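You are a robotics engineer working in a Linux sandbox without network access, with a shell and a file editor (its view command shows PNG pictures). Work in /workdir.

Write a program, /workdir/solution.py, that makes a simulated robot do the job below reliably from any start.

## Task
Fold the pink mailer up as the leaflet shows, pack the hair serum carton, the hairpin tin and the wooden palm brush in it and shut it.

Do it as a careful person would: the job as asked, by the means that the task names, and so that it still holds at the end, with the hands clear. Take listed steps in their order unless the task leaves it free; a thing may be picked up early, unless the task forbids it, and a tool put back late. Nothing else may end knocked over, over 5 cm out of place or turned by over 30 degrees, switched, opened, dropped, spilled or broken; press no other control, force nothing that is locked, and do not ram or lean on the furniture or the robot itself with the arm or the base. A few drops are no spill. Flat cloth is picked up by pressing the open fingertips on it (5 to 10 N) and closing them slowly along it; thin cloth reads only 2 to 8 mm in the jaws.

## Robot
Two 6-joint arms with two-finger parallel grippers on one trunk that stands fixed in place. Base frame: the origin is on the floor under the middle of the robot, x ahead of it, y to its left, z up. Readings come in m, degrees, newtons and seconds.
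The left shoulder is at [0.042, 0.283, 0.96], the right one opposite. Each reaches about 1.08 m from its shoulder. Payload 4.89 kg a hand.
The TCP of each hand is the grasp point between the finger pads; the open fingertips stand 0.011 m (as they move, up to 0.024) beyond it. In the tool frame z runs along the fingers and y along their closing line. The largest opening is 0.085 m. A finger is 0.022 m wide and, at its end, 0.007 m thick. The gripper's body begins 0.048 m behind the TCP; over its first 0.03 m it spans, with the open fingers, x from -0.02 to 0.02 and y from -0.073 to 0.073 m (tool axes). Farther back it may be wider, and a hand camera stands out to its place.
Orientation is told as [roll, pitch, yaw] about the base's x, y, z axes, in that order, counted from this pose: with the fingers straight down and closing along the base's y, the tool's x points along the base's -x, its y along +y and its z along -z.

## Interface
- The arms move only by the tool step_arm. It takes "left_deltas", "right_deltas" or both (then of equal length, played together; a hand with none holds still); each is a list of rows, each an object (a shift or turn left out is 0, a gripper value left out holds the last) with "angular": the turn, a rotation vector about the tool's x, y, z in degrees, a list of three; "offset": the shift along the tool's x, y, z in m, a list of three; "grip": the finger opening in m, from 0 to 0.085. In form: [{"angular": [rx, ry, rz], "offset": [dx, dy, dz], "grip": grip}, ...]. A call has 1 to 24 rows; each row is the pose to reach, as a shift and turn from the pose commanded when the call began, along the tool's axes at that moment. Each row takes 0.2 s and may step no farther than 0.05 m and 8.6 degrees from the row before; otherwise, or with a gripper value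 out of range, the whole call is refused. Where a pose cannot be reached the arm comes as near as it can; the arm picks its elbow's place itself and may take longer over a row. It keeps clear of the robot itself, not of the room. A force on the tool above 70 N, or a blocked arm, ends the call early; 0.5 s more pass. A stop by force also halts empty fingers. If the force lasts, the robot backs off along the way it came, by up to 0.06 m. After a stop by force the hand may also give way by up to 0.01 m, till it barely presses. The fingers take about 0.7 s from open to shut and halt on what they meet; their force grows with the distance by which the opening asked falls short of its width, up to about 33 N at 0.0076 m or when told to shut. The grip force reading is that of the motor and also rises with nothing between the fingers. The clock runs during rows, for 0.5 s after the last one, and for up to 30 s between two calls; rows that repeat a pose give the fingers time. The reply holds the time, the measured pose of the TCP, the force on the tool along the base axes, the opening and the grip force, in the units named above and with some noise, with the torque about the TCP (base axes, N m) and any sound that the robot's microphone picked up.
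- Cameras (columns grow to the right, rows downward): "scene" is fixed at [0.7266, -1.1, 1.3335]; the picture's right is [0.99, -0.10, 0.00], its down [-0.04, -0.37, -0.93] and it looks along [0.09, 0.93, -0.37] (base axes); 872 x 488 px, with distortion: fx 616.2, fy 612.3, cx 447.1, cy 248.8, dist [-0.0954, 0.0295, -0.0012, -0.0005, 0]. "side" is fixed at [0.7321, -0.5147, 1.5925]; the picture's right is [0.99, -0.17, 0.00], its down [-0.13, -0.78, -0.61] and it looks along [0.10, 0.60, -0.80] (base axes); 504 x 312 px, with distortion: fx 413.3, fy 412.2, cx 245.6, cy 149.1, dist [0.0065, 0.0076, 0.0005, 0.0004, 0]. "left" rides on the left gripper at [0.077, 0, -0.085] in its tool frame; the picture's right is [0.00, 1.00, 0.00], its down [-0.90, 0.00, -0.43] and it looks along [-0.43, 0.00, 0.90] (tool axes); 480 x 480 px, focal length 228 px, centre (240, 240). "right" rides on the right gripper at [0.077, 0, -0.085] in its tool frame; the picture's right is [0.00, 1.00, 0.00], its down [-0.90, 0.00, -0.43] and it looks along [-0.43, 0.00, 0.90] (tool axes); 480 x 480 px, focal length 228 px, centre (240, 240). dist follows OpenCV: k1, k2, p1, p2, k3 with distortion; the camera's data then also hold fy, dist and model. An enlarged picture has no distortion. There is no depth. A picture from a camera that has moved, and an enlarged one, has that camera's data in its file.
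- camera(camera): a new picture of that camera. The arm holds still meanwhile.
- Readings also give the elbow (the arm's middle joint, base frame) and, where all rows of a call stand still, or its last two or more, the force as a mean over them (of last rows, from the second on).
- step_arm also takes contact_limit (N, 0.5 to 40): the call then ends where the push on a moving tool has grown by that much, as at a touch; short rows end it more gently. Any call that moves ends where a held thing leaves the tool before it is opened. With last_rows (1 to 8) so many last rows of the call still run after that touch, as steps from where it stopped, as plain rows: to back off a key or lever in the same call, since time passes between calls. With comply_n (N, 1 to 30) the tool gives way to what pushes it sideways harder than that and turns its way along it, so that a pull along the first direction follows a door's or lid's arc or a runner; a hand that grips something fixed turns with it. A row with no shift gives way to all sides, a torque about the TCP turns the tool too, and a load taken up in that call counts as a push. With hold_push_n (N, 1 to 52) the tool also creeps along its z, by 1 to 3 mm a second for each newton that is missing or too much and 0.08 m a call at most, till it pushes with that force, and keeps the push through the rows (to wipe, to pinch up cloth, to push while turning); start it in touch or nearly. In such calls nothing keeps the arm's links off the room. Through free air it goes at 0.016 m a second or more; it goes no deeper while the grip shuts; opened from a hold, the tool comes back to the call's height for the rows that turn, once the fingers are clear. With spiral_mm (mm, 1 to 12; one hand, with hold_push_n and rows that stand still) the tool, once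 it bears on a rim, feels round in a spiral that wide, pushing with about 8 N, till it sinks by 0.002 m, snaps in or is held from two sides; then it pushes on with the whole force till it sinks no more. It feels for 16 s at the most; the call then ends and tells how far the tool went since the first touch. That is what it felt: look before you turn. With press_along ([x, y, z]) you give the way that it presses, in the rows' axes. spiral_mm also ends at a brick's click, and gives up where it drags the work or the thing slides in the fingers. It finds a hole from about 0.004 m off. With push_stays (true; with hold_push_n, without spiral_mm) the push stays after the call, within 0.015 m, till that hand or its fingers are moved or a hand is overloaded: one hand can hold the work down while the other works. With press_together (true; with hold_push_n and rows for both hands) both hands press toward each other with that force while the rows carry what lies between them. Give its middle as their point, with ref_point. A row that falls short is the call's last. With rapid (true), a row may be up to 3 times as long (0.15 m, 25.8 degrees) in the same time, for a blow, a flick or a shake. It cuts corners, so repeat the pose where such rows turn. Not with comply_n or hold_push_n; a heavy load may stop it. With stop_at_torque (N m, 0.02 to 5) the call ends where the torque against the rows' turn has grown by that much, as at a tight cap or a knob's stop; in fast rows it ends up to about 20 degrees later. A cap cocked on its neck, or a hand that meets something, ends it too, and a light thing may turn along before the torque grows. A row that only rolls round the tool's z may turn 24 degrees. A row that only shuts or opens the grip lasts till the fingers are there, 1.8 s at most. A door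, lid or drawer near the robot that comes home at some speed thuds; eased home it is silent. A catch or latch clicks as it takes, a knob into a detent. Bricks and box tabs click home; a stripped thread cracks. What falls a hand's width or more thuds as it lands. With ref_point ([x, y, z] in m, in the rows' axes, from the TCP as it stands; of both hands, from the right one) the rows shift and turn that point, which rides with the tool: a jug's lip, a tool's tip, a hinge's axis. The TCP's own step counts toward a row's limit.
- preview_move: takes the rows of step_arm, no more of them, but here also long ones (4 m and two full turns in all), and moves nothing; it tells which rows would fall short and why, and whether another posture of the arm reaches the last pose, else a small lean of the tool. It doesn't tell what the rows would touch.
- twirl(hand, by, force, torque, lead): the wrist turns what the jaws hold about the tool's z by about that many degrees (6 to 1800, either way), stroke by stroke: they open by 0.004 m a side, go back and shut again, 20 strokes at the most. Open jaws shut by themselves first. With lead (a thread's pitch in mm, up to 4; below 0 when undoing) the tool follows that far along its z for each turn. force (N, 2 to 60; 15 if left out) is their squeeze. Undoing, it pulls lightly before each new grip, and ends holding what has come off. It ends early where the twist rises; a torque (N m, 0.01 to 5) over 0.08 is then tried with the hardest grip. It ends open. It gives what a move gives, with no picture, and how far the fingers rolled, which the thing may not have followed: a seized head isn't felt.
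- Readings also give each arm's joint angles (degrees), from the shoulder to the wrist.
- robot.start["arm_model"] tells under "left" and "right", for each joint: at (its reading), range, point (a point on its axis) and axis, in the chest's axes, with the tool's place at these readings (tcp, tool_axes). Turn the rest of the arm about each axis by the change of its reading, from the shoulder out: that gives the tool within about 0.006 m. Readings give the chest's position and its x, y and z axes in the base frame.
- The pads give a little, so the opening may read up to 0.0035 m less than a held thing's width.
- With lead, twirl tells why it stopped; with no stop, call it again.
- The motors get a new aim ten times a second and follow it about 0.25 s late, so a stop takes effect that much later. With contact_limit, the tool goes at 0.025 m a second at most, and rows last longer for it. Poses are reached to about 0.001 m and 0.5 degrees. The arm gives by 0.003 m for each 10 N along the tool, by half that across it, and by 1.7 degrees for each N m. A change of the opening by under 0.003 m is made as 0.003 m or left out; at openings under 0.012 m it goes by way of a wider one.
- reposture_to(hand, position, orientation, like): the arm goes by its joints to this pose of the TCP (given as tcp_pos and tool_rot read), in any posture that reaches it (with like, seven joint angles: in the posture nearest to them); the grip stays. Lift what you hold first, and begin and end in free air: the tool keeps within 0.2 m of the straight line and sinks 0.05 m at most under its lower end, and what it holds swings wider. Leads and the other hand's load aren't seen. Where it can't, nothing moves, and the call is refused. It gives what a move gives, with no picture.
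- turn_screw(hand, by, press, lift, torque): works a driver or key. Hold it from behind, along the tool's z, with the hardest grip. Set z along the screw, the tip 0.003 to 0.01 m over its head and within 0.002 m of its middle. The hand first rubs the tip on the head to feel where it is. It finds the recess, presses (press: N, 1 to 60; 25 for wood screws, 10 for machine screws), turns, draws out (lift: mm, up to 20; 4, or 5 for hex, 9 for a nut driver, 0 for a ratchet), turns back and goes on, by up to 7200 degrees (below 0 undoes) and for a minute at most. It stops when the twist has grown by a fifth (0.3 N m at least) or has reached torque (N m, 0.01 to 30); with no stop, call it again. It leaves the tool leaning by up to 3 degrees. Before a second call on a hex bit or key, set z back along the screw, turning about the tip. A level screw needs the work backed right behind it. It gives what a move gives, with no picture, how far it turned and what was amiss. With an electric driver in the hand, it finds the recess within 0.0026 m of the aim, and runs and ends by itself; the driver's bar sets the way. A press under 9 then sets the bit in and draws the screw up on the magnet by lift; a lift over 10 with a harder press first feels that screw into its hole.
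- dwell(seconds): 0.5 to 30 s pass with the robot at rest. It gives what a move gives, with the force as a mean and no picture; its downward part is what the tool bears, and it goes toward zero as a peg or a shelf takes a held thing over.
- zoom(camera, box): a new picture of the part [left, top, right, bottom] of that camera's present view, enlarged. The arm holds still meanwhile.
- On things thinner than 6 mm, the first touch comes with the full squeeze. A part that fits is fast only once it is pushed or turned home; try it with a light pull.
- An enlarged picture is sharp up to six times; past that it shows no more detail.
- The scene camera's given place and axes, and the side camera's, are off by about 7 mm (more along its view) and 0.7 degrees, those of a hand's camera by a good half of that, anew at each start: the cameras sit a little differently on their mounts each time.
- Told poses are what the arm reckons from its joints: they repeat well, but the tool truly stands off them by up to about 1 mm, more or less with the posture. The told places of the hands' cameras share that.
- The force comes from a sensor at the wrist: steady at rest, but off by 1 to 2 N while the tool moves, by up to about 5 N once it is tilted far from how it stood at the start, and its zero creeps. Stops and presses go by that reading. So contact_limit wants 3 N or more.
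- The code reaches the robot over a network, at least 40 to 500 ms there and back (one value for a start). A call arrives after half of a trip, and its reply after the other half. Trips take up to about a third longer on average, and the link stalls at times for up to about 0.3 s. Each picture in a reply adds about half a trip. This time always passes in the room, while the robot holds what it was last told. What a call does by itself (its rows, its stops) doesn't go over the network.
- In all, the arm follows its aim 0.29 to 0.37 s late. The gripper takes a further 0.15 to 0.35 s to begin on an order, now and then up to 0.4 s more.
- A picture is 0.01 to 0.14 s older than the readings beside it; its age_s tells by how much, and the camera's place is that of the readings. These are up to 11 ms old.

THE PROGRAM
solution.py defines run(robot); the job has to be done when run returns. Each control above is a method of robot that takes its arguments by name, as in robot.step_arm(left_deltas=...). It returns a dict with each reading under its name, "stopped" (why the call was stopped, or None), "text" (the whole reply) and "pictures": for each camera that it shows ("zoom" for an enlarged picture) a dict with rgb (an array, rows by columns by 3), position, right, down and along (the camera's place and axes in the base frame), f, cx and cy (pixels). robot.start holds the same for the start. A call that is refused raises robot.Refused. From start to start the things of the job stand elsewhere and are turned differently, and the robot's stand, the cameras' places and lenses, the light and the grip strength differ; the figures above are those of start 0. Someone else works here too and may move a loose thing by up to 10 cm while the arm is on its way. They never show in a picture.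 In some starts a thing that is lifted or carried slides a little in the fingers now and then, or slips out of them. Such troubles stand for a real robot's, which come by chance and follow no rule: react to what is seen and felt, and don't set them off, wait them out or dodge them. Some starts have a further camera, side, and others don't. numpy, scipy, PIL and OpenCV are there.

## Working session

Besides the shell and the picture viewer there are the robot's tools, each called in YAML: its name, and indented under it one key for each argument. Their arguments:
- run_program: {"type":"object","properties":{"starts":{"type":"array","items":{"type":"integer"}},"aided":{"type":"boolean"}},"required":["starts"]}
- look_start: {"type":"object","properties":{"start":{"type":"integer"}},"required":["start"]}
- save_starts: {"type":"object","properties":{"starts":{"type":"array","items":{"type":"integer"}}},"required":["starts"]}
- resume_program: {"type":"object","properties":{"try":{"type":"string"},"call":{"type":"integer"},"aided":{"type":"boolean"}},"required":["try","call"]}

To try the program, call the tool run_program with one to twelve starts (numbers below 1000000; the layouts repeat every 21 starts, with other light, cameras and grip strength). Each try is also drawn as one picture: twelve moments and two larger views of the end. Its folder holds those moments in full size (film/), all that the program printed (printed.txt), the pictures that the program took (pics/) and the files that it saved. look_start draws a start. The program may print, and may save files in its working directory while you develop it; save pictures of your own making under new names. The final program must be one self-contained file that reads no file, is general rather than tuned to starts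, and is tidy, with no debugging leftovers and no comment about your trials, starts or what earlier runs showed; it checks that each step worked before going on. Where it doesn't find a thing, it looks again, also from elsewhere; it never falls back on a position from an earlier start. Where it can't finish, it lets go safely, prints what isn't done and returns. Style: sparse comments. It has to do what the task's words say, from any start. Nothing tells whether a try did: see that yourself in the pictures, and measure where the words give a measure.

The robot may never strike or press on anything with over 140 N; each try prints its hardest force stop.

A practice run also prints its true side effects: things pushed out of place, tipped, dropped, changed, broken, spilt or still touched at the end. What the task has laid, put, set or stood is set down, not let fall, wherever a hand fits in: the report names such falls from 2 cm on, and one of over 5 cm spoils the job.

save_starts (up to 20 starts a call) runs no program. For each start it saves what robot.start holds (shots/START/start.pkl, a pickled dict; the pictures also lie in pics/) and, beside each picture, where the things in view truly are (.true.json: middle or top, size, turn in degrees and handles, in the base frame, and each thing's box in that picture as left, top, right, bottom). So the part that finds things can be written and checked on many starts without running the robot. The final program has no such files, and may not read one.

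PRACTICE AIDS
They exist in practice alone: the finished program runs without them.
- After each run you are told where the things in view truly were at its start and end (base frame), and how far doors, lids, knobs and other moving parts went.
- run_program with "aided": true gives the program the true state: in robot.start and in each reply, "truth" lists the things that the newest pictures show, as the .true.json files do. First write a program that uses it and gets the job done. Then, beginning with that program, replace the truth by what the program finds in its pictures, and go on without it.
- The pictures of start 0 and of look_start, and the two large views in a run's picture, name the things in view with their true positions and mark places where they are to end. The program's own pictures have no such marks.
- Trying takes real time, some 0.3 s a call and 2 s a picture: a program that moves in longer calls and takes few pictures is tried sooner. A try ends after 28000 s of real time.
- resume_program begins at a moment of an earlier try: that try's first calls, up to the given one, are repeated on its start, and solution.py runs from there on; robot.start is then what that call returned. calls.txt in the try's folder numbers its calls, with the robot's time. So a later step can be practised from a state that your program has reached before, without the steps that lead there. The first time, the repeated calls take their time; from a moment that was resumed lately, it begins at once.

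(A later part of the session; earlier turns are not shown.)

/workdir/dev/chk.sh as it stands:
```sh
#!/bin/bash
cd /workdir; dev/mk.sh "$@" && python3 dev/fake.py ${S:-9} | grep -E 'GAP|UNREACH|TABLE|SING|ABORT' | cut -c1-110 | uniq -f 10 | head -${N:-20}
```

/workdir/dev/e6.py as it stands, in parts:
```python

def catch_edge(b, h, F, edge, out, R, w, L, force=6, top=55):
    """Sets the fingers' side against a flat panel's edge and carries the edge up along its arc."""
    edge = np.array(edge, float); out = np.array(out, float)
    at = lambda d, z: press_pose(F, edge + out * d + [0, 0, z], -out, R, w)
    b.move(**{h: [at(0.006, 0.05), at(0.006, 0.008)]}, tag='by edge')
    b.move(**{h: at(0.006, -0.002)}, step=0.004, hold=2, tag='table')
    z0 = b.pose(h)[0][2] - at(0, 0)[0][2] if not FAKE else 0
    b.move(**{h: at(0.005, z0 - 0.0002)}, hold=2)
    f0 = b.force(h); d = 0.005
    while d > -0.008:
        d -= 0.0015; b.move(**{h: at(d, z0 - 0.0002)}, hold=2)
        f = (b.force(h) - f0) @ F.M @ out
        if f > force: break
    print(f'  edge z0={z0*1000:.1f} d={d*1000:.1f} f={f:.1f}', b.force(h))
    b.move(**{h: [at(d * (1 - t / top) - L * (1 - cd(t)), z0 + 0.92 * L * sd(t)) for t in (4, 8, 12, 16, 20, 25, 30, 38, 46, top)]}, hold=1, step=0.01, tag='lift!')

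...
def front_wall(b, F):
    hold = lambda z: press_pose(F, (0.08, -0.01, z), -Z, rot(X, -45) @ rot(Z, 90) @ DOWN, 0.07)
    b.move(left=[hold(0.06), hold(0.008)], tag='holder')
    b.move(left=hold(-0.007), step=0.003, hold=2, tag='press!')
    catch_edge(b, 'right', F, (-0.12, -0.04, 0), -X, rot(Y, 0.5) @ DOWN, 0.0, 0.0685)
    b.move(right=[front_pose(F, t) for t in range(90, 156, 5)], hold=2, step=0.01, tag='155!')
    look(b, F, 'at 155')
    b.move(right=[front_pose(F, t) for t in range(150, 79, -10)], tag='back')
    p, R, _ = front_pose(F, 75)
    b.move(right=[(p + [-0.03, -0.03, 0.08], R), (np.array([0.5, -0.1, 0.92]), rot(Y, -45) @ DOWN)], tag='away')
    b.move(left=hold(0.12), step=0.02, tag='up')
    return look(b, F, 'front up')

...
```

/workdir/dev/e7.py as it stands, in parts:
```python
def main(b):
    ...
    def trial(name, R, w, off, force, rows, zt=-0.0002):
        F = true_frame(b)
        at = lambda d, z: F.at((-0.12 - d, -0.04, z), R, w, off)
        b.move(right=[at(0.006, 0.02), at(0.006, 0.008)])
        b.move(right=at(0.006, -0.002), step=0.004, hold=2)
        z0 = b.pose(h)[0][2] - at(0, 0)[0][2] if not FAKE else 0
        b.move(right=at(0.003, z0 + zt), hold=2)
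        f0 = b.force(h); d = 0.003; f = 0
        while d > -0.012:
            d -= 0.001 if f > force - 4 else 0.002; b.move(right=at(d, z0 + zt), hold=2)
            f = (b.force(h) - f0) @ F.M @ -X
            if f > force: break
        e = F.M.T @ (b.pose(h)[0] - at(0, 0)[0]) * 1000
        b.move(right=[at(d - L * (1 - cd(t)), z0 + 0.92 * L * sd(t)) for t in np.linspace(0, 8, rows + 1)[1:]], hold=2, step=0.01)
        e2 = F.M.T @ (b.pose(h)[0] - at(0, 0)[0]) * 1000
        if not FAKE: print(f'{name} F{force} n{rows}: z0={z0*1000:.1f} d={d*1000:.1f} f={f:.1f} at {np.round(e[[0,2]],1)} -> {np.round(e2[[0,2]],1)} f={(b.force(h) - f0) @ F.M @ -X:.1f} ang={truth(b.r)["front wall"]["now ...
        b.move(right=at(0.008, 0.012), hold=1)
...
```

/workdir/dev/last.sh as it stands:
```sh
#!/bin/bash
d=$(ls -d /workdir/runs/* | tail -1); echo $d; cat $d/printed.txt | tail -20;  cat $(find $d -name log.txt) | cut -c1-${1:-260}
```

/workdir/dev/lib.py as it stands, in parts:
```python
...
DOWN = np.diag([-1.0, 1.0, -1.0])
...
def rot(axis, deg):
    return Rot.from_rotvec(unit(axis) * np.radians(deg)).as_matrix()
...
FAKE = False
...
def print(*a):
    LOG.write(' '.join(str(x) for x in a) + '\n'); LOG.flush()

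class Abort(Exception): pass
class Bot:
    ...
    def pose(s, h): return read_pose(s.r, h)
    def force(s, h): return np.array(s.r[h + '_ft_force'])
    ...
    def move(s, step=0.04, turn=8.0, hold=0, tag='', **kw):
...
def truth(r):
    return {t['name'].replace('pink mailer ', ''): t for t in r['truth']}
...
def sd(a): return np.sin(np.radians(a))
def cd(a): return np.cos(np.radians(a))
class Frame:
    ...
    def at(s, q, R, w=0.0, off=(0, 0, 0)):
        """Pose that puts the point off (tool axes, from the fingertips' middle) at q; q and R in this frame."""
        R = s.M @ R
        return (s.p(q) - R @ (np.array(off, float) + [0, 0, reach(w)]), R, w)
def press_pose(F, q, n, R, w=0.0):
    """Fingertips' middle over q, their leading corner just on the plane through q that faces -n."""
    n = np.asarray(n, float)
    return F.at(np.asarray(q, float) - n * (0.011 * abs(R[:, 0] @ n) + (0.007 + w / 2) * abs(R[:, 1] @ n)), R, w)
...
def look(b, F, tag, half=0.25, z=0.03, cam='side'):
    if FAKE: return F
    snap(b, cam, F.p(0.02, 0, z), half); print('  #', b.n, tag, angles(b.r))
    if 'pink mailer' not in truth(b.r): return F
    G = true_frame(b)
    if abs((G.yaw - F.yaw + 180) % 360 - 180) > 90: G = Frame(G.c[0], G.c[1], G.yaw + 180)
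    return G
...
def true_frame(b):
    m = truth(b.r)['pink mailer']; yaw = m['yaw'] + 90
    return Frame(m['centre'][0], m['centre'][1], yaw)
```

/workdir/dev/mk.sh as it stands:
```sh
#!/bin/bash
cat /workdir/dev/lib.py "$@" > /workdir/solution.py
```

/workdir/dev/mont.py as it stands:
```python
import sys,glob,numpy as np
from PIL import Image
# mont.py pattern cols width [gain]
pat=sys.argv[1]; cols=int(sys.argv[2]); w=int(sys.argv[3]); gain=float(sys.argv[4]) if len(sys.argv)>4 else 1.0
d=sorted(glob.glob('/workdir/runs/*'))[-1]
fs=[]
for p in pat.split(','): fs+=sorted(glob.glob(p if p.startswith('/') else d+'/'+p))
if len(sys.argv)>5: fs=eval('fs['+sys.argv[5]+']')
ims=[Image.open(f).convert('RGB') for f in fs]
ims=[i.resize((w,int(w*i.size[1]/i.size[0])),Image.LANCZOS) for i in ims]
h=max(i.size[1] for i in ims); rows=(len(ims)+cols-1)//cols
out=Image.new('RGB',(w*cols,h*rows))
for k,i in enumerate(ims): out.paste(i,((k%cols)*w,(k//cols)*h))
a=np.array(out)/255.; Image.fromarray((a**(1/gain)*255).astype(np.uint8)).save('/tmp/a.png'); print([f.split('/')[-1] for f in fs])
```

```bash
cd /workdir && dev/last.sh 200
```

```text
/workdir/runs/016_start9
[2] press! |l F=[-4 -4 26] e=14,1d   
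side0.5 F4 n2: z0=-0.2 d=-2.0 f=5.5 at [0.1 0.1] -> [0.8 6.6] f=4.2 ang=4.9
side0.5 F8 n2: z0=-0.2 d=-4.0 f=9.1 at [ 0.8 -0.1] -> [1.5 6.1] f=7.9 ang=5.3
side0.5 F8 n8: z0=0.0 d=-4.0 f=10.5 at [ 0.5 -0.1] -> [0.9 6.2] f=8.8 ang=5.3
side0.5 F13 n2: z0=-0.2 d=-7.0 f=13.5 at [1.3 0. ] -> [2.8 6.4] f=10.7 ang=5.4
side-2 F4 n2: z0=0.7 d=-2.0 f=6.2 at [0.3 0.6] -> [0.6 7.2] f=4.2 ang=4.4
side-2 F8 n2: z0=0.8 d=-4.0 f=8.9 at [0.8 0.6] -> [1.  6.7] f=9.7 ang=5.0
side-2 F8 n8: z0=0.6 d=-4.0 f=8.5 at [0.7 0.6] -> [1.4 5.9] f=8.2 ang=4.7
side-2 F13 n2: z0=0.7 d=-7.0 f=14.3 at [1.  0.4] -> [2.5 5.9] f=11.3 ang=4.8
pad-4 F4 n2: z0=-0.9 d=-3.0 f=4.8 at [ 1.1 -1.1] -> [1.2 5. ] f=4.4 ang=4.2
pad-4 F8 n2: z0=-0.6 d=-5.0 f=9.7 at [ 1.3 -1.1] -> [1.8 5.6] f=8.8 ang=5.1
pad-4 F8 n8: z0=-0.7 d=-5.0 f=9.4 at [ 1.1 -1. ] -> [1.9 5.7] f=9.6 ang=5.1
pad-4 F13 n2: z0=-0.8 d=-6.0 f=13.9 at [ 1.6 -1.1] -> [2.8 6.2] f=12.3 ang=6.0
pad-10 F4 n2: z0=-0.3 d=-3.0 f=5.4 at [ 1.4 -0.4] -> [1.9 7.6] f=7.0 ang=4.7
pad-10 F8 n2: z0=-0.1 d=-5.0 f=11.3 at [ 1.7 -0.5] -> [2.  7.2] f=11.4 ang=5.7
pad-10 F8 n8: z0=-0.4 d=-5.0 f=10.8 at [ 1.9 -0.6] -> [2.3 7. ] f=11.0 ang=5.3
pad-10 F13 n2: z0=-0.1 d=-6.0 f=14.0 at [ 2.1 -0.6] -> [2.9 7.2] f=13.8 ang=6.3
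```

```bash
cd /workdir && ls runs/015_start9/film; cat runs/015_start9/calls.txt | cut -c1-150 | tail -12; python3 dev/mont.py '/workdir/runs/015_start9/film/*' 4 420 1.3 '4:12'
```

```text
00_0s.png
01_6s.png
02_6s.png
03_12s.png
04_17s.png
05_17s.png
06_22s.png
07_22s.png
08_32s.png
09_40s.png
10_40s.png
11_41s.png
6 15.7 s step_arm
7 17.4 s step_arm
8 19.1 s step_arm
9 20.7 s step_arm
10 22.4 s step_arm
11 24.1 s step_arm
12 27.4 s step_arm
13 32.2 s step_arm
14 32.7 s zoom
15 35.6 s step_arm
16 39.6 s step_arm
17 41.1 s step_arm
['04_17s.png', '05_17s.png', '06_22s.png', '07_22s.png', '08_32s.png', '09_40s.png', '10_40s.png', '11_41s.png']
```

View /tmp/a.png

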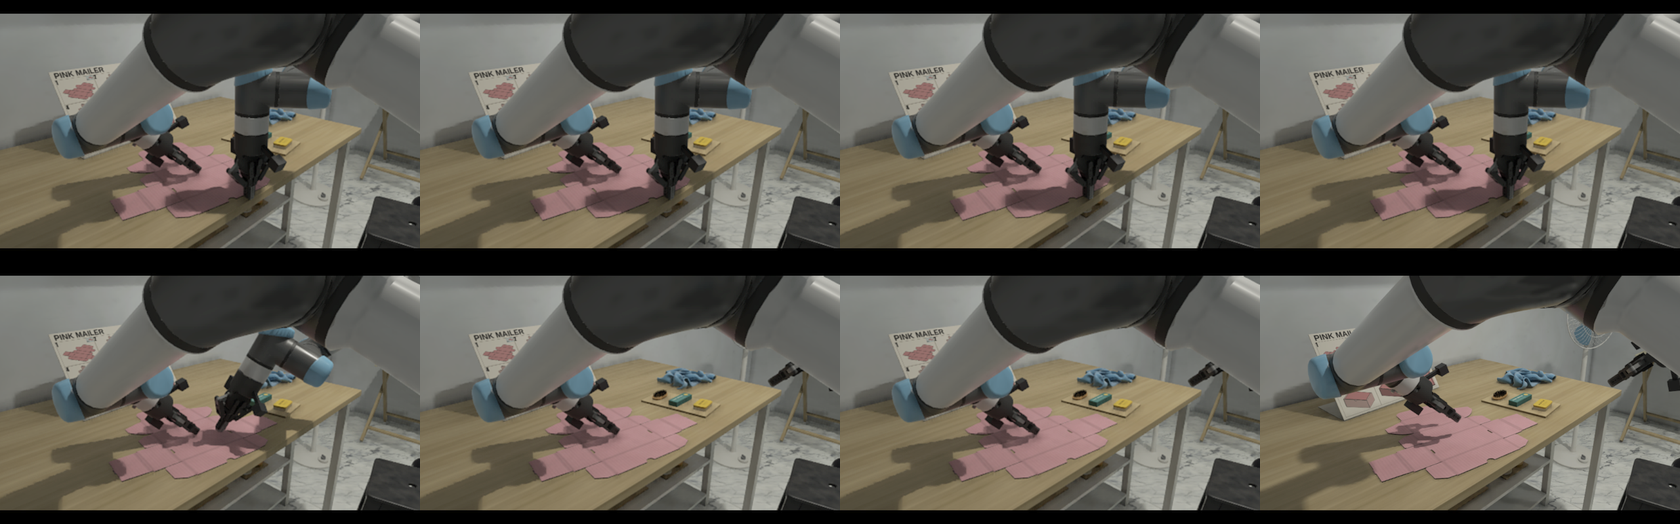

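```bash
cd /workdir && python3 - <<'E'
s=open('dev/e6.py').read()
s=s.replace("hold = lambda z: press_pose(F, (0.08, -0.01, z), -Z, rot(X, -45) @ rot(Z, 90) @ DOWN, 0.07)","hold = lambda z: press_pose(F, (0.028, -0.02, z), -Z, rot(X, -45) @ rot(Y, 12) @ DOWN)")
s=s.replace("b.move(left=hold(-0.007), step=0.003, hold=2, tag='press!')\n    catch","b.move(left=hold(-0.010), step=0.003, hold=2, tag='press!')\n    catch")
s=s.replace("at(d * (1 - t / top) - L * (1 - cd(t))","at(d * np.interp(t, [20, top], [1, 0]) - L * (1 - cd(t))")
s=s.replace("d = 0.005\n","d = 0.003\n")
open('dev/e6.py','w').write(s)
E
dev/chk.sh dev/e6.py
```

```text
(no output)
```

run_program:
  starts: [9]
  aided: true

```text
start 9: the program ran to its end; ended at 60 s after 24 calls; force stops 0; side effects: none; picture: runs/017_start9/film.png
truly, at the start (base frame, m): pink mailer middle [0.776, 0.173, 0.741], turned -99.0 degrees; hair serum carton middle [0.838, -0.153, 0.757], turned -85.0 degrees; pink mailer inside top [0.78, 0.172, 0.743], turned -99.0 degrees; hairpin tin middle [0.754, -0.167, 0.756], turned -78.0 degrees; wooden palm brush middle [0.922, -0.14, 0.757], turned -75.0 degrees; pink mailer left front ear middle [0.712, 0.302, 0.741], turned to -0.0 degrees (shut 90.0, open 0.0); pink mailer front wall middle [0.691, 0.187, 0.741], turned to 0.0 degrees (shut 90.0, open 0.0); pink mailer left outer wall middle [0.798, 0.304, 0.741], turned to -0.0 degrees (shut 90.0, open 0.0); goods board middle [0.838, -0.153, 0.744], turned -81.0 degrees; pink mailer left wall top middle [0.804, 0.341, 0.741], turned to -0.0 degrees (shut 90.0, open 0.0); pink mailer left inner wall middle [0.81, 0.378, 0.741], turned to -0.0 degrees (shut 90.0, open 0.0); pink mailer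 left back ear middle [0.878, 0.275, 0.741], turned to 0.0 degrees (shut 90.0, open 0.0); pink mailer back wall middle [0.861, 0.158, 0.741], turned to -0.0 degrees (shut 90.0, open 0.0); pink mailer right inner wall middle [0.742, -0.032, 0.741], turned to -0.0 degrees (shut 90.0, open 0.0); pink mailer right front ear middle [0.673, 0.07, 0.741], turned to -0.0 degrees (shut 90.0, open 0.0); hair towel middle [0.989, -0.393, 0.758], its own corners [[0.944, -0.27, 0.744], [1.063, -0.308, 0.743], [1.13, -0.418, 0.743], [0.932, -0.479, 0.743]], 34% lying open
truly, at the end (base frame, m): pink mailer middle [0.778, 0.173, 0.742], turned -99.0 degrees; hair serum carton middle [0.838, -0.153, 0.757], turned -85.0 degrees; pink mailer inside top [0.782, 0.172, 0.743], turned -99.0 degrees; hairpin tin middle [0.754, -0.167, 0.756], turned -78.0 degrees; wooden palm brush middle [0.922, -0.14, 0.757], turned -75.0 degrees; pink mailer left front ear middle [0.713, 0.303, 0.742], turned to -0.0 degrees (shut 90.0, open 0.0); pink mailer left outer wall middle [0.799, 0.304, 0.742], turned to 0.0 degrees (shut 90.0, open 0.0); pink mailer left wall top middle [0.805, 0.342, 0.742], turned to -0.0 degrees (shut 90.0, open 0.0); pink mailer left inner wall middle [0.811, 0.378, 0.742], turned to -0.0 degrees (shut 90.0, open 0.0); pink mailer front wall middle [0.693, 0.187, 0.742], turned to 0.0 degrees (shut 90.0, open 0.0); pink mailer left back ear middle [0.88, 0.276, 0.742], turned to 0.0 degrees (shut 90.0, open 0.0); pink mailer back wall middle [0.863, 0.159, 0.742], turned to 0.0 degrees (shut 90.0, open 0.0); pink mailer right front ear middle [0.675, 0.07, 0.742], turned to 0.0 degrees (shut 90.0, open 0.0); pink mailer right inner wall middle [0.744, -0.032, 0.742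], turned to -0.0 degrees (shut 90.0, open 0.0); pink mailer left lid wing middle [0.963, 0.257, 0.742], turned to -0.0 degrees (shut 90.0, open 0.0); pink mailer right wall top middle [0.75, 0.004, 0.742], turned to -0.0 degrees (shut 90.0, open 0.0)
truly, parts that move: pink mailer left front ear turns from 90 (shut) to 0 (open) degrees: -0 at the start, -0 to -0 on the way, -0 at the end; pink mailer front wall turns from 90 (shut) to 0 (open) degrees: 0 at the start, 0 to 0 on the way, 0 at the end; pink mailer left outer wall turns from 90 (shut) to 0 (open) degrees: -0 at the start, -0 to -0 on the way, 0 at the end; pink mailer left wall top turns from 90 (shut) to 0 (open) degrees: -0 at the start, -0 to -0 on the way, -0 at the end; pink mailer left inner wall turns from 90 (shut) to 0 (open) degrees: -0 at the start, -0 to -0 on the way, -0 at the end; pink mailer left back ear turns from 90 (shut) to 0 (open) degrees: 0 at the start, 0 to 0 on the way, 0 at the end; pink mailer back wall turns from 90 (shut) to 0 (open) degrees: -0 at the start, -0 to -0 on the way, 0 at the end; pink mailer right inner wall turns from 90 (shut) to 0 (open) degrees: -0 at the start, -0 to -0 on the way, -0 at the end
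```

```bash
cd /workdir && dev/last.sh 200; python3 dev/mont.py 'pics/*zoom.png' 4 400 1.3
```

```text
/workdir/runs/017_start9
[2] press! |l F=[-7 -1 25] e=11,1d   
  edge z0=-0.1 d=-4.5 f=8.7 [-9.6  0.4  3.2]
[11] lift! |r F=[0 0 0]   
[12] 155! |r F=[-2  0  1]   
  # 13 at 155 bw=0 fw=-0 lbe=0 lfe=-0 low=0 l=-0 rbe=0 rfe=0 riw=-0 row=0 rwt=-0 M=[0.779, 0.173, 0.741] -9.0 tilt 0
  # 17 front up bw=0 fw=0 lbe=0 lfe=-0 low=0 l=-0 rbe=0 rfe=0 rlw=0 row=0 rwt=-0 M=[0.778, 0.173, 0.742] -9.0 tilt 0
[19] pinch! |l F=[-1  0  0]   
[20] carry! |l F=[0 0 0]   
[21] carry! |l F=[0 0 0]   
  # 24 turned bw=0 fw=0 lbe=0 lfe=-0 liw=-0 llw=-0 low=0 lwt=-0 rfe=0 riw=-0 rwt=-0 M=[0.778, 0.173, 0.742] -9.0 tilt 0
ABORT yaw
['017_zoom.png', '023_zoom.png', '033_zoom.png']
```

View /tmp/a.png

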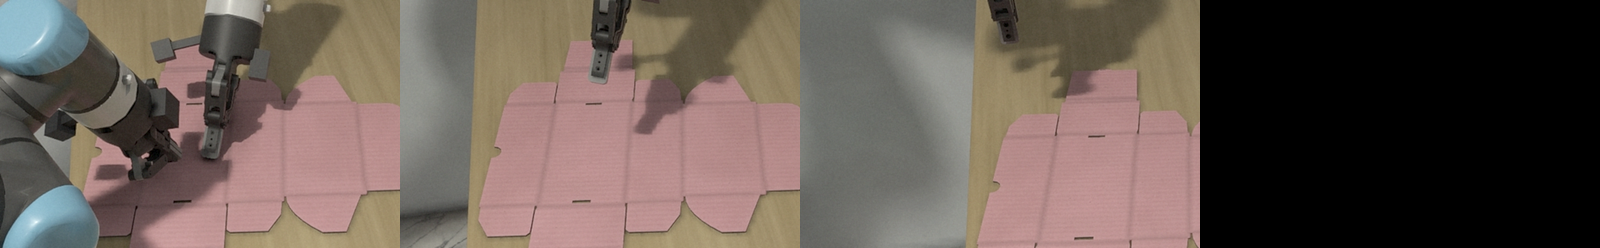

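```bash
cd /workdir && cat > dev/e8.py <<'E'

def main(b):
    F = true_frame(b)
    hold = lambda z: press_pose(F, (0.028, -0.02, z), -Z, rot(X, -45) @ rot(Y, 12) @ DOWN)
    b.move(left=[hold(0.06), hold(0.008)], tag='holder')
    b.move(left=hold(-0.010), step=0.003, hold=2, tag='press!')
    h = 'right'; L = 0.0685
    def trial(name, R, w, off, force, k, zt=-0.0002):
        F = true_frame(b)
        at = lambda d, z: F.at((-0.12 - d, -0.04, z), R, w, off)
        b.move(right=[at(0.006, 0.02), at(0.006, 0.008)])
        b.move(right=at(0.006, -0.002), step=0.004, hold=2)
        z0 = b.pose(h)[0][2] - at(0, 0)[0][2] if not FAKE else 0
        b.move(right=at(0.003, z0 + zt), hold=2)
        f0 = b.force(h); d = 0.003; f = 0
        while d > -0.012:
            d -= 0.001 if f > force - 4 else 0.002; b.move(right=at(d, z0 + zt), hold=2)
            f = (b.force(h) - f0) @ F.M @ -X
            if f > force: break
        print(name, f'z0={z0*1000:.1f} d={d*1000:.1f} f={f:.1f}')
        for t in (4, 8, 11, 14, 17, 20, 25, 30):
            b.move(right=at(d - L * (1 - cd(t)), z0 + k * L * sd(t)), hold=2, step=0.01)
            e2 = F.M.T @ (b.pose(h)[0] - at(0, 0)[0]) * 1000
            if FAKE: continue
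            a = truth(b.r)["front wall"]["now"]; m = truth(b.r)['pink mailer']
            print(f' {t}: {np.round(e2[[0,2]],1)} F={np.round(F.M.T @ b.force(h),1)} ang={a} edge {68.5*(1-cd(a)):.1f},{68.5*sd(a):.1f}', m['centre'])
            if a < 1: break
        b.move(right=at(0.008, 0.04), hold=1)
        return not FAKE and a > 10
    if trial('side', rot(Y, 0.5) @ DOWN, 0.0, (-0.011, 0, 0), 7, 0.92): return
    if trial('side', rot(Y, 0.5) @ DOWN, 0.0, (-0.011, 0, 0), 12, 0.92): return
    b.move(right=F.at((-0.13, -0.04, 0.05), DOWN, 0.0))
    b.move(right=F.at((-0.09, -0.04, 0.05), rot(Z, -90) @ DOWN, 0.085))
    trial('pad', rot(Y, -10) @ rot(Z, -90) @ DOWN, 0.085, (0, -0.0425, 0), 7, 0.92)
E
dev/chk.sh dev/e8.py
```

```text
[51]  |r F=[0 0 0] q=[ 35  60  58 126  97 133]  GAP 0.030 cam-cam  
[52]  |r F=[0 0 0] q=[ 34  61  58 125  97 133]  GAP 0.028 cam-cam  
[53]  |r F=[0 0 0] q=[ 34  61  57 125  97 133]  GAP 0.026 cam-cam  
[54]  |r F=[0 0 0] q=[ 34  61  57 125  97 133]  GAP 0.024 cam-cam  
[55]  |r F=[0 0 0] q=[ 34  61  56 125  97 133]  GAP 0.023 cam-cam  
[56]  |r F=[0 0 0] q=[ 34  61  56 124  97 133]  GAP 0.024 cam-cam  
[57]  |r F=[0 0 0] q=[ 34  61  56 124  97 133]  GAP 0.025 cam-cam  
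[58]  |r F=[0 0 0] q=[ 34  60  56 124  97 133]  GAP 0.026 cam-cam  
[59]  |r F=[0 0 0] q=[ 34  60  56 123  97 133]  GAP 0.027 cam-cam  
[60]  |r F=[0 0 0] q=[ 34  60  56 123  97 133]  GAP 0.028 cam-cam  
[61]  |r F=[0 0 0] q=[ 34  60  55 123  97 133]  GAP 0.029 cam-cam  
```

run_program:
  starts: [9]
  aided: true

```text
start 9: the program ran to its end; ended at 66 s after 36 calls; force stops 0; side effects: gift box is still touched; picture: runs/018_start9/film.png
truly, at the start (base frame, m): pink mailer middle [0.776, 0.173, 0.741], turned -99.0 degrees; hair serum carton middle [0.838, -0.153, 0.757], turned -85.0 degrees; pink mailer inside top [0.78, 0.172, 0.743], turned -99.0 degrees; hairpin tin middle [0.754, -0.167, 0.756], turned -78.0 degrees; wooden palm brush middle [0.922, -0.14, 0.757], turned -75.0 degrees; pink mailer left front ear middle [0.712, 0.302, 0.741], turned to -0.0 degrees (shut 90.0, open 0.0); pink mailer front wall middle [0.691, 0.187, 0.741], turned to 0.0 degrees (shut 90.0, open 0.0); pink mailer left outer wall middle [0.798, 0.304, 0.741], turned to -0.0 degrees (shut 90.0, open 0.0); goods board middle [0.838, -0.153, 0.744], turned -81.0 degrees; pink mailer left wall top middle [0.804, 0.341, 0.741], turned to -0.0 degrees (shut 90.0, open 0.0); pink mailer left inner wall middle [0.81, 0.378, 0.741], turned to -0.0 degrees (shut 90.0, open 0.0); pink mailer left back ear middle [0.878, 0.275, 0.741], turned to 0.0 degrees (shut 90.0, open 0.0); pink mailer back wall middle [0.861, 0.158, 0.741], turned to -0.0 degrees (shut 90.0, open 0.0); pink mailer right inner wall middle [0.742, -0.032, 0.741], turned to -0.0 degrees (shut 90.0, open 0.0); pink mailer right front ear middle [0.673, 0.07, 0.741], turned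 to -0.0 degrees (shut 90.0, open 0.0); hair towel middle [0.989, -0.393, 0.758], its own corners [[0.944, -0.27, 0.744], [1.063, -0.308, 0.743], [1.13, -0.418, 0.743], [0.932, -0.479, 0.743]], 34% lying open
truly, at the end (base frame, m): pink mailer middle [0.78, 0.173, 0.741], turned -99.0 degrees; hair serum carton middle [0.838, -0.153, 0.757], turned -85.0 degrees; pink mailer inside top [0.784, 0.172, 0.743], turned -99.0 degrees; hairpin tin middle [0.754, -0.167, 0.756], turned -78.0 degrees; wooden palm brush middle [0.922, -0.14, 0.757], turned -75.0 degrees; pink mailer back wall middle [0.865, 0.159, 0.742], turned to 0.0 degrees (shut 90.0, open 0.0); pink mailer front wall middle [0.696, 0.186, 0.749], turned to 11.8 degrees (shut 90.0, open 0.0); pink mailer right front ear middle [0.679, 0.07, 0.748], turned to 0.0 degrees (shut 90.0, open 0.0); pink mailer right back ear middle [0.845, 0.043, 0.742], turned to 0.0 degrees (shut 90.0, open 0.0); pink mailer left back ear middle [0.882, 0.276, 0.742], turned to 0.0 degrees (shut 90.0, open 0.0); pink mailer right outer wall middle [0.759, 0.041, 0.742], turned to 0.1 degrees (shut 90.0, open 0.0); pink mailer lid middle [0.948, 0.146, 0.742], turned to -0.0 degrees (shut 90.0, open 0.0); pink mailer left outer wall middle [0.801, 0.304, 0.742], turned to 0.0 degrees (shut 90.0, open 0.0); pink mailer left front ear middle [0.716, 0.302, 0.748], turned to -0.0 degrees (shut 90.0, open 0.0); pink mailer right wall top middle [0.753, 0.004, 0.742], turned to -0.0 degrees (shut 90.0, open 0.0); pink mailer right lid wing middle [0.93, 0.035, 0.742], turned to 0.0 degrees (shut 90.0, open 0.0)
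truly, parts that move: pink mailer left front ear turns from 90 (shut) to 0 (open) degrees: -0 at the start, -0 to -0 on the way, -0 at the end; pink mailer front wall turns from 90 (shut) to 0 (open) degrees: 0 at the start, 0 to 32.6 on the way, 11.8 at the end; pink mailer left outer wall turns from 90 (shut) to 0 (open) degrees: -0 at the start, -0 to -0 on the way, 0 at the end; pink mailer left wall top turns from 90 (shut) to 0 (open) degrees: -0 at the start, -0 to -0 on the way, -0 at the end; pink mailer left inner wall turns from 90 (shut) to 0 (open) degrees: -0 at the start, -0 to -0 on the way, -0 at the end; pink mailer left back ear turns from 90 (shut) to 0 (open) degrees: 0 at the start, 0 to 0 on the way, 0 at the end; pink mailer back wall turns from 90 (shut) to 0 (open) degrees: -0 at the start, -0 to 1 on the way, 0 at the end; pink mailer right inner wall turns from 90 (shut) to 0 (open) degrees: -0 at the start, -0 to -0 on the way, -0 at the end
```

```bash
cd /workdir && dev/last.sh 200
```

```text
/workdir/runs/018_start9
[2] press! |l F=[-7 -1 25] e=11,1d   
side z0=-0.1 d=-5.0 f=9.2
 4: [2.  2.1] F=[-7.2 -0.4 -0.6] ang=1.8 edge 0.0,2.2 [0.778, 0.173, 0.741]
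 8: [2.4 6.6] F=[-8.2 -2.2 -0.7] ang=5.4 edge 0.3,6.4 [0.778, 0.173, 0.741]
 11: [3.  9.5] F=[-8.8 -2.  -0.8] ang=7.8 edge 0.6,9.3 [0.778, 0.172, 0.741]
 14: [ 3.7 12.9] F=[-9.5 -1.7 -1. ] ang=10.7 edge 1.2,12.7 [0.778, 0.172, 0.742]
 17: [ 4.6 15.8] F=[-8.9 -2.5 -1.2] ang=12.7 edge 1.7,15.1 [0.779, 0.172, 0.742]
 20: [ 5.3 19.7] F=[-9.2 -1.7 -1.2] ang=13.9 edge 2.0,16.5 [0.779, 0.172, 0.742]
 25: [ 6.7 24.4] F=[-10.   -1.5  -0.9] ang=18.2 edge 3.4,21.4 [0.779, 0.172, 0.742]
 30: [14.3 31.2] F=[-0.3 -0.8  0.4] ang=5.6 edge 0.3,6.7 [0.779, 0.172, 0.741]
side z0=-0.1 d=-6.0 f=14.3
 4: [1.7 2.6] F=[-12.3  -0.9   1.3] ang=7.7 edge 0.6,9.2 [0.78, 0.173, 0.741]
 8: [2.3 7. ] F=[-12.   -1.8   1.3] ang=11.5 edge 1.4,13.7 [0.78, 0.173, 0.741]
 11: [ 3.1 10.7] F=[-11.4  -2.1   1.4] ang=14.6 edge 2.2,17.3 [0.78, 0.173, 0.741]
 14: [ 3.7 13.4] F=[-11.7  -2.3   1.3] ang=16.8 edge 2.9,19.8 [0.78, 0.173, 0.741]
 17: [ 4.8 16.7] F=[-10.9  -2.1   1.2] ang=19.8 edge 4.0,23.2 [0.78, 0.173, 0.741]
 20: [ 6.3 20. ] F=[-10.1  -1.9   0.7] ang=22.6 edge 5.3,26.3 [0.78, 0.173, 0.741]
 25: [ 8.6 25.1] F=[-9.9 -2.8  0.9] ang=27.4 edge 7.7,31.5 [0.78, 0.173, 0.741]
 30: [11.5 30.6] F=[-10.6  -1.9   2.1] ang=32.6 edge 10.8,36.9 [0.78, 0.173, 0.741]
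```

```bash
cd /workdir && python3 - <<'E'
s=open('dev/e6.py').read()
s=s.replace("force=6, top=55","force=12, top=55").replace("while d > -0.008","while d > -0.011").replace("hold(-0.010), step","hold(-0.013), step")
s=s.replace("    look(b, F, 'at 155')\n","    look(b, F, 'at 155')\n    if not FAKE and truth(b.r)['front wall']['now'] < 100: raise Abort('flat')\n")
open('dev/e6.py','w').write(s)
E
dev/chk.sh dev/e6.py
```

```text
(no output)
```

run_program:
  starts: [9]
  aided: true

```text
start 9: the program ran to its end; ended at 103 s after 42 calls; force stops 0; side effects: none; picture: runs/019_start9/film.png
truly, at the start (base frame, m): pink mailer middle [0.776, 0.173, 0.741], turned -99.0 degrees; hair serum carton middle [0.838, -0.153, 0.757], turned -85.0 degrees; pink mailer inside top [0.78, 0.172, 0.743], turned -99.0 degrees; hairpin tin middle [0.754, -0.167, 0.756], turned -78.0 degrees; wooden palm brush middle [0.922, -0.14, 0.757], turned -75.0 degrees; pink mailer left front ear middle [0.712, 0.302, 0.741], turned to -0.0 degrees (shut 90.0, open 0.0); pink mailer front wall middle [0.691, 0.187, 0.741], turned to 0.0 degrees (shut 90.0, open 0.0); pink mailer left outer wall middle [0.798, 0.304, 0.741], turned to -0.0 degrees (shut 90.0, open 0.0); goods board middle [0.838, -0.153, 0.744], turned -81.0 degrees; pink mailer left wall top middle [0.804, 0.341, 0.741], turned to -0.0 degrees (shut 90.0, open 0.0); pink mailer left inner wall middle [0.81, 0.378, 0.741], turned to -0.0 degrees (shut 90.0, open 0.0); pink mailer left back ear middle [0.878, 0.275, 0.741], turned to 0.0 degrees (shut 90.0, open 0.0); pink mailer back wall middle [0.861, 0.158, 0.741], turned to -0.0 degrees (shut 90.0, open 0.0); pink mailer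 right inner wall middle [0.742, -0.032, 0.741], turned to -0.0 degrees (shut 90.0, open 0.0); pink mailer right front ear middle [0.673, 0.07, 0.741], turned to -0.0 degrees (shut 90.0, open 0.0); hair towel middle [0.989, -0.393, 0.758], its own corners [[0.944, -0.27, 0.744], [1.063, -0.308, 0.743], [1.13, -0.418, 0.743], [0.932, -0.479, 0.743]], 34% lying open
truly, at the end (base frame, m): pink mailer middle [0.676, 0.281, 0.741], turned 179.0 degrees; hair serum carton middle [0.838, -0.153, 0.757], turned -85.0 degrees; pink mailer inside top [0.676, 0.277, 0.743], turned 179.0 degrees; hairpin tin middle [0.754, -0.167, 0.756], turned -78.0 degrees; wooden palm brush middle [0.922, -0.14, 0.757], turned -75.0 degrees; pink mailer right back ear middle [0.558, 0.22, 0.773], turned to -3.4 degrees (shut 90.0, open 0.0); pink mailer right lid wing middle [0.563, 0.184, 0.849], turned to 11.4 degrees (shut 90.0, open 0.0); pink mailer back wall middle [0.675, 0.219, 0.775], turned to 72.5 degrees (shut 90.0, open 0.0); pink mailer right outer wall middle [0.543, 0.283, 0.741], turned to -0.6 degrees (shut 90.0, open 0.0); pink mailer lid middle [0.675, 0.178, 0.847], turned to -20.0 degrees (shut 90.0, open 0.0); pink mailer right wall top middle [0.505, 0.283, 0.741], turned to -0.0 degrees (shut 90.0, open 0.0); pink mailer front wall middle [0.677, 0.342, 0.774], turned to 73.3 degrees (shut 90.0, open 0.0); pink mailer right inner wall middle [0.468, 0.284, 0.74], turned to -0.0 degrees (shut 90.0, open 0.0); pink mailer tuck flap middle [0.674, 0.129, 0.911], turned to -0.0 degrees (shut 90.0, open 0.0); pink mailer right front ear middle [0.56, 0.347, 0.772], turned to -10.0 degrees (shut 90.0, open 0.0); pink mailer left lid wing middle [0.787, 0.177, 0.846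], turned to 0.1 degrees (shut 90.0, open 0.0)
truly, parts that move: pink mailer left front ear turns from 90 (shut) to 0 (open) degrees: -0 at the start, -26.5 to -0 on the way, -10 at the end; pink mailer front wall turns from 90 (shut) to 0 (open) degrees: 0 at the start, 0 to 146.5 on the way, 73.3 at the end; pink mailer left outer wall turns from 90 (shut) to 0 (open) degrees: -0 at the start, -0 to 1 on the way, 0 at the end; pink mailer left wall top turns from 90 (shut) to 0 (open) degrees: -0 at the start, -0 to -0 on the way, 0 at the end; pink mailer left inner wall turns from 90 (shut) to 0 (open) degrees: -0 at the start, -0 to -0 on the way, -0 at the end; pink mailer left back ear turns from 90 (shut) to 0 (open) degrees: 0 at the start, -16.7 to 0.1 on the way, -4.2 at the end; pink mailer back wall turns from 90 (shut) to 0 (open) degrees: -0 at the start, -0 to 142.8 on the way, 72.5 at the end; pink mailer right inner wall turns from 90 (shut) to 0 (open) degrees: -0 at the start, -0 to -0 on the way, -0 at the end
```

```bash
cd /workdir && dev/last.sh 200; python3 dev/mont.py 'pics/*zoom.png' 4 400 1.3
```

```text
/workdir/runs/019_start9
[2] press! |l F=[-10  -1  32] e=14,1d   
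  edge z0=0.0 d=-7.5 f=12.7 [-14.9  -0.8   5.6]
[13] lift! |r F=[-10  -1   5] e=3,1d   
[14] 155! |r F=[-12   2   8] e=5,0d   
  # 15 at 155 bw=0 fw=146 lbe=0 lfe=-26 low=0 l=-0 rbe=0 rfe=-26 riw=-0 row=0 rwt=-0 M=[0.78, 0.173, 0.741] -9.0 tilt 0
  # 19 front up bw=0 fw=79 lbe=0 lfe=-10 low=0 l=-0 rbe=0 rfe=-10 rlw=-0 row=0 rwt=-0 M=[0.778, 0.173, 0.742] -9.0 tilt 0
[21] pinch! |l F=[0 0 1]   
[22] carry! |l F=[-1  0  0]   
[23] carry! |l F=[0 0 0]   
  # 26 turned bw=0 fw=79 lbe=0 lfe=-10 liw=-0 low=0 lwt=0 rbe=0 rfe=-10 row=0 rwt=-0 M=[0.676, 0.279, 0.742] -90.0 tilt 0
[28] press! |l F=[ 0 -4 18] e=7,0d   
[30] fold 45! |r F=[-2 -4 -6]   
  # 31 at 45 bw=25 fw=74 lbe=0 lfe=-10 low=1 l=-0 rbe=1 rfe=-10 rlw=1 row=0 rwt=-0 M=[0.676, 0.281, 0.748] 270.0 tilt 7
[32] fold 90! |r F=[ 0 -4 -2]   
  # 33 at 90 bw=88 fw=74 lbe=0 lfe=-10 low=1 l=0 rbe=1 rfe=-10 rlw=1 row=0 rwt=-0 M=[0.676, 0.281, 0.741] 270.0 tilt 0
[34] fold 125! |r F=[ 0 -6  0] e=3,0d   
  # 35 at 125 bw=121 fw=74 lbe=0 lfe=-10 l=-4 rbe=1 rfe=-10 riw=-0 rlw=1 row=0 rwt=-0 M=[0.676, 0.281, 0.741] 269.0 tilt 0
[36] fold 155! |r F=[ -1 -10  14] e=9,1d   
  # 37 at 155 bw=143 fw=73 lbe=-17 lfe=-10 l=-44 rbe=-16 rfe=-10 riw=-0 rlw=27 row=-1 rwt=-0 M=[0.676, 0.281, 0.741] 269.0 tilt 0
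  # 39 released bw=73 fw=73 lbe=-4 lfe=-10 low=-0 l=-20 rbe=-3 rfe=-10 rlw=12 row=-1 rwt=-0 M=[0.677, 0.281, 0.741] 269.0 tilt 0
[40] up |l F=[0 0 0] e=139,17d stopped in row 3 (left hand): the held thing left the tool; the commanded pose is now the   
  # 42 free bw=72 fw=73 llw=0 l=-20 rbe=-3 rfe=-10 riw=-0 rlw=11 row=-1 rwt=-0 tf=-0 M=[0.676, 0.281, 0.741] 269.0 tilt 0
['020_zoom.png', '026_zoom.png', '036_zoom.png', '043_zoom.png', '046_zoom.png', '048_zoom.png', '051_zoom.png', '054_zoom.png', '058_zoom.png']
```

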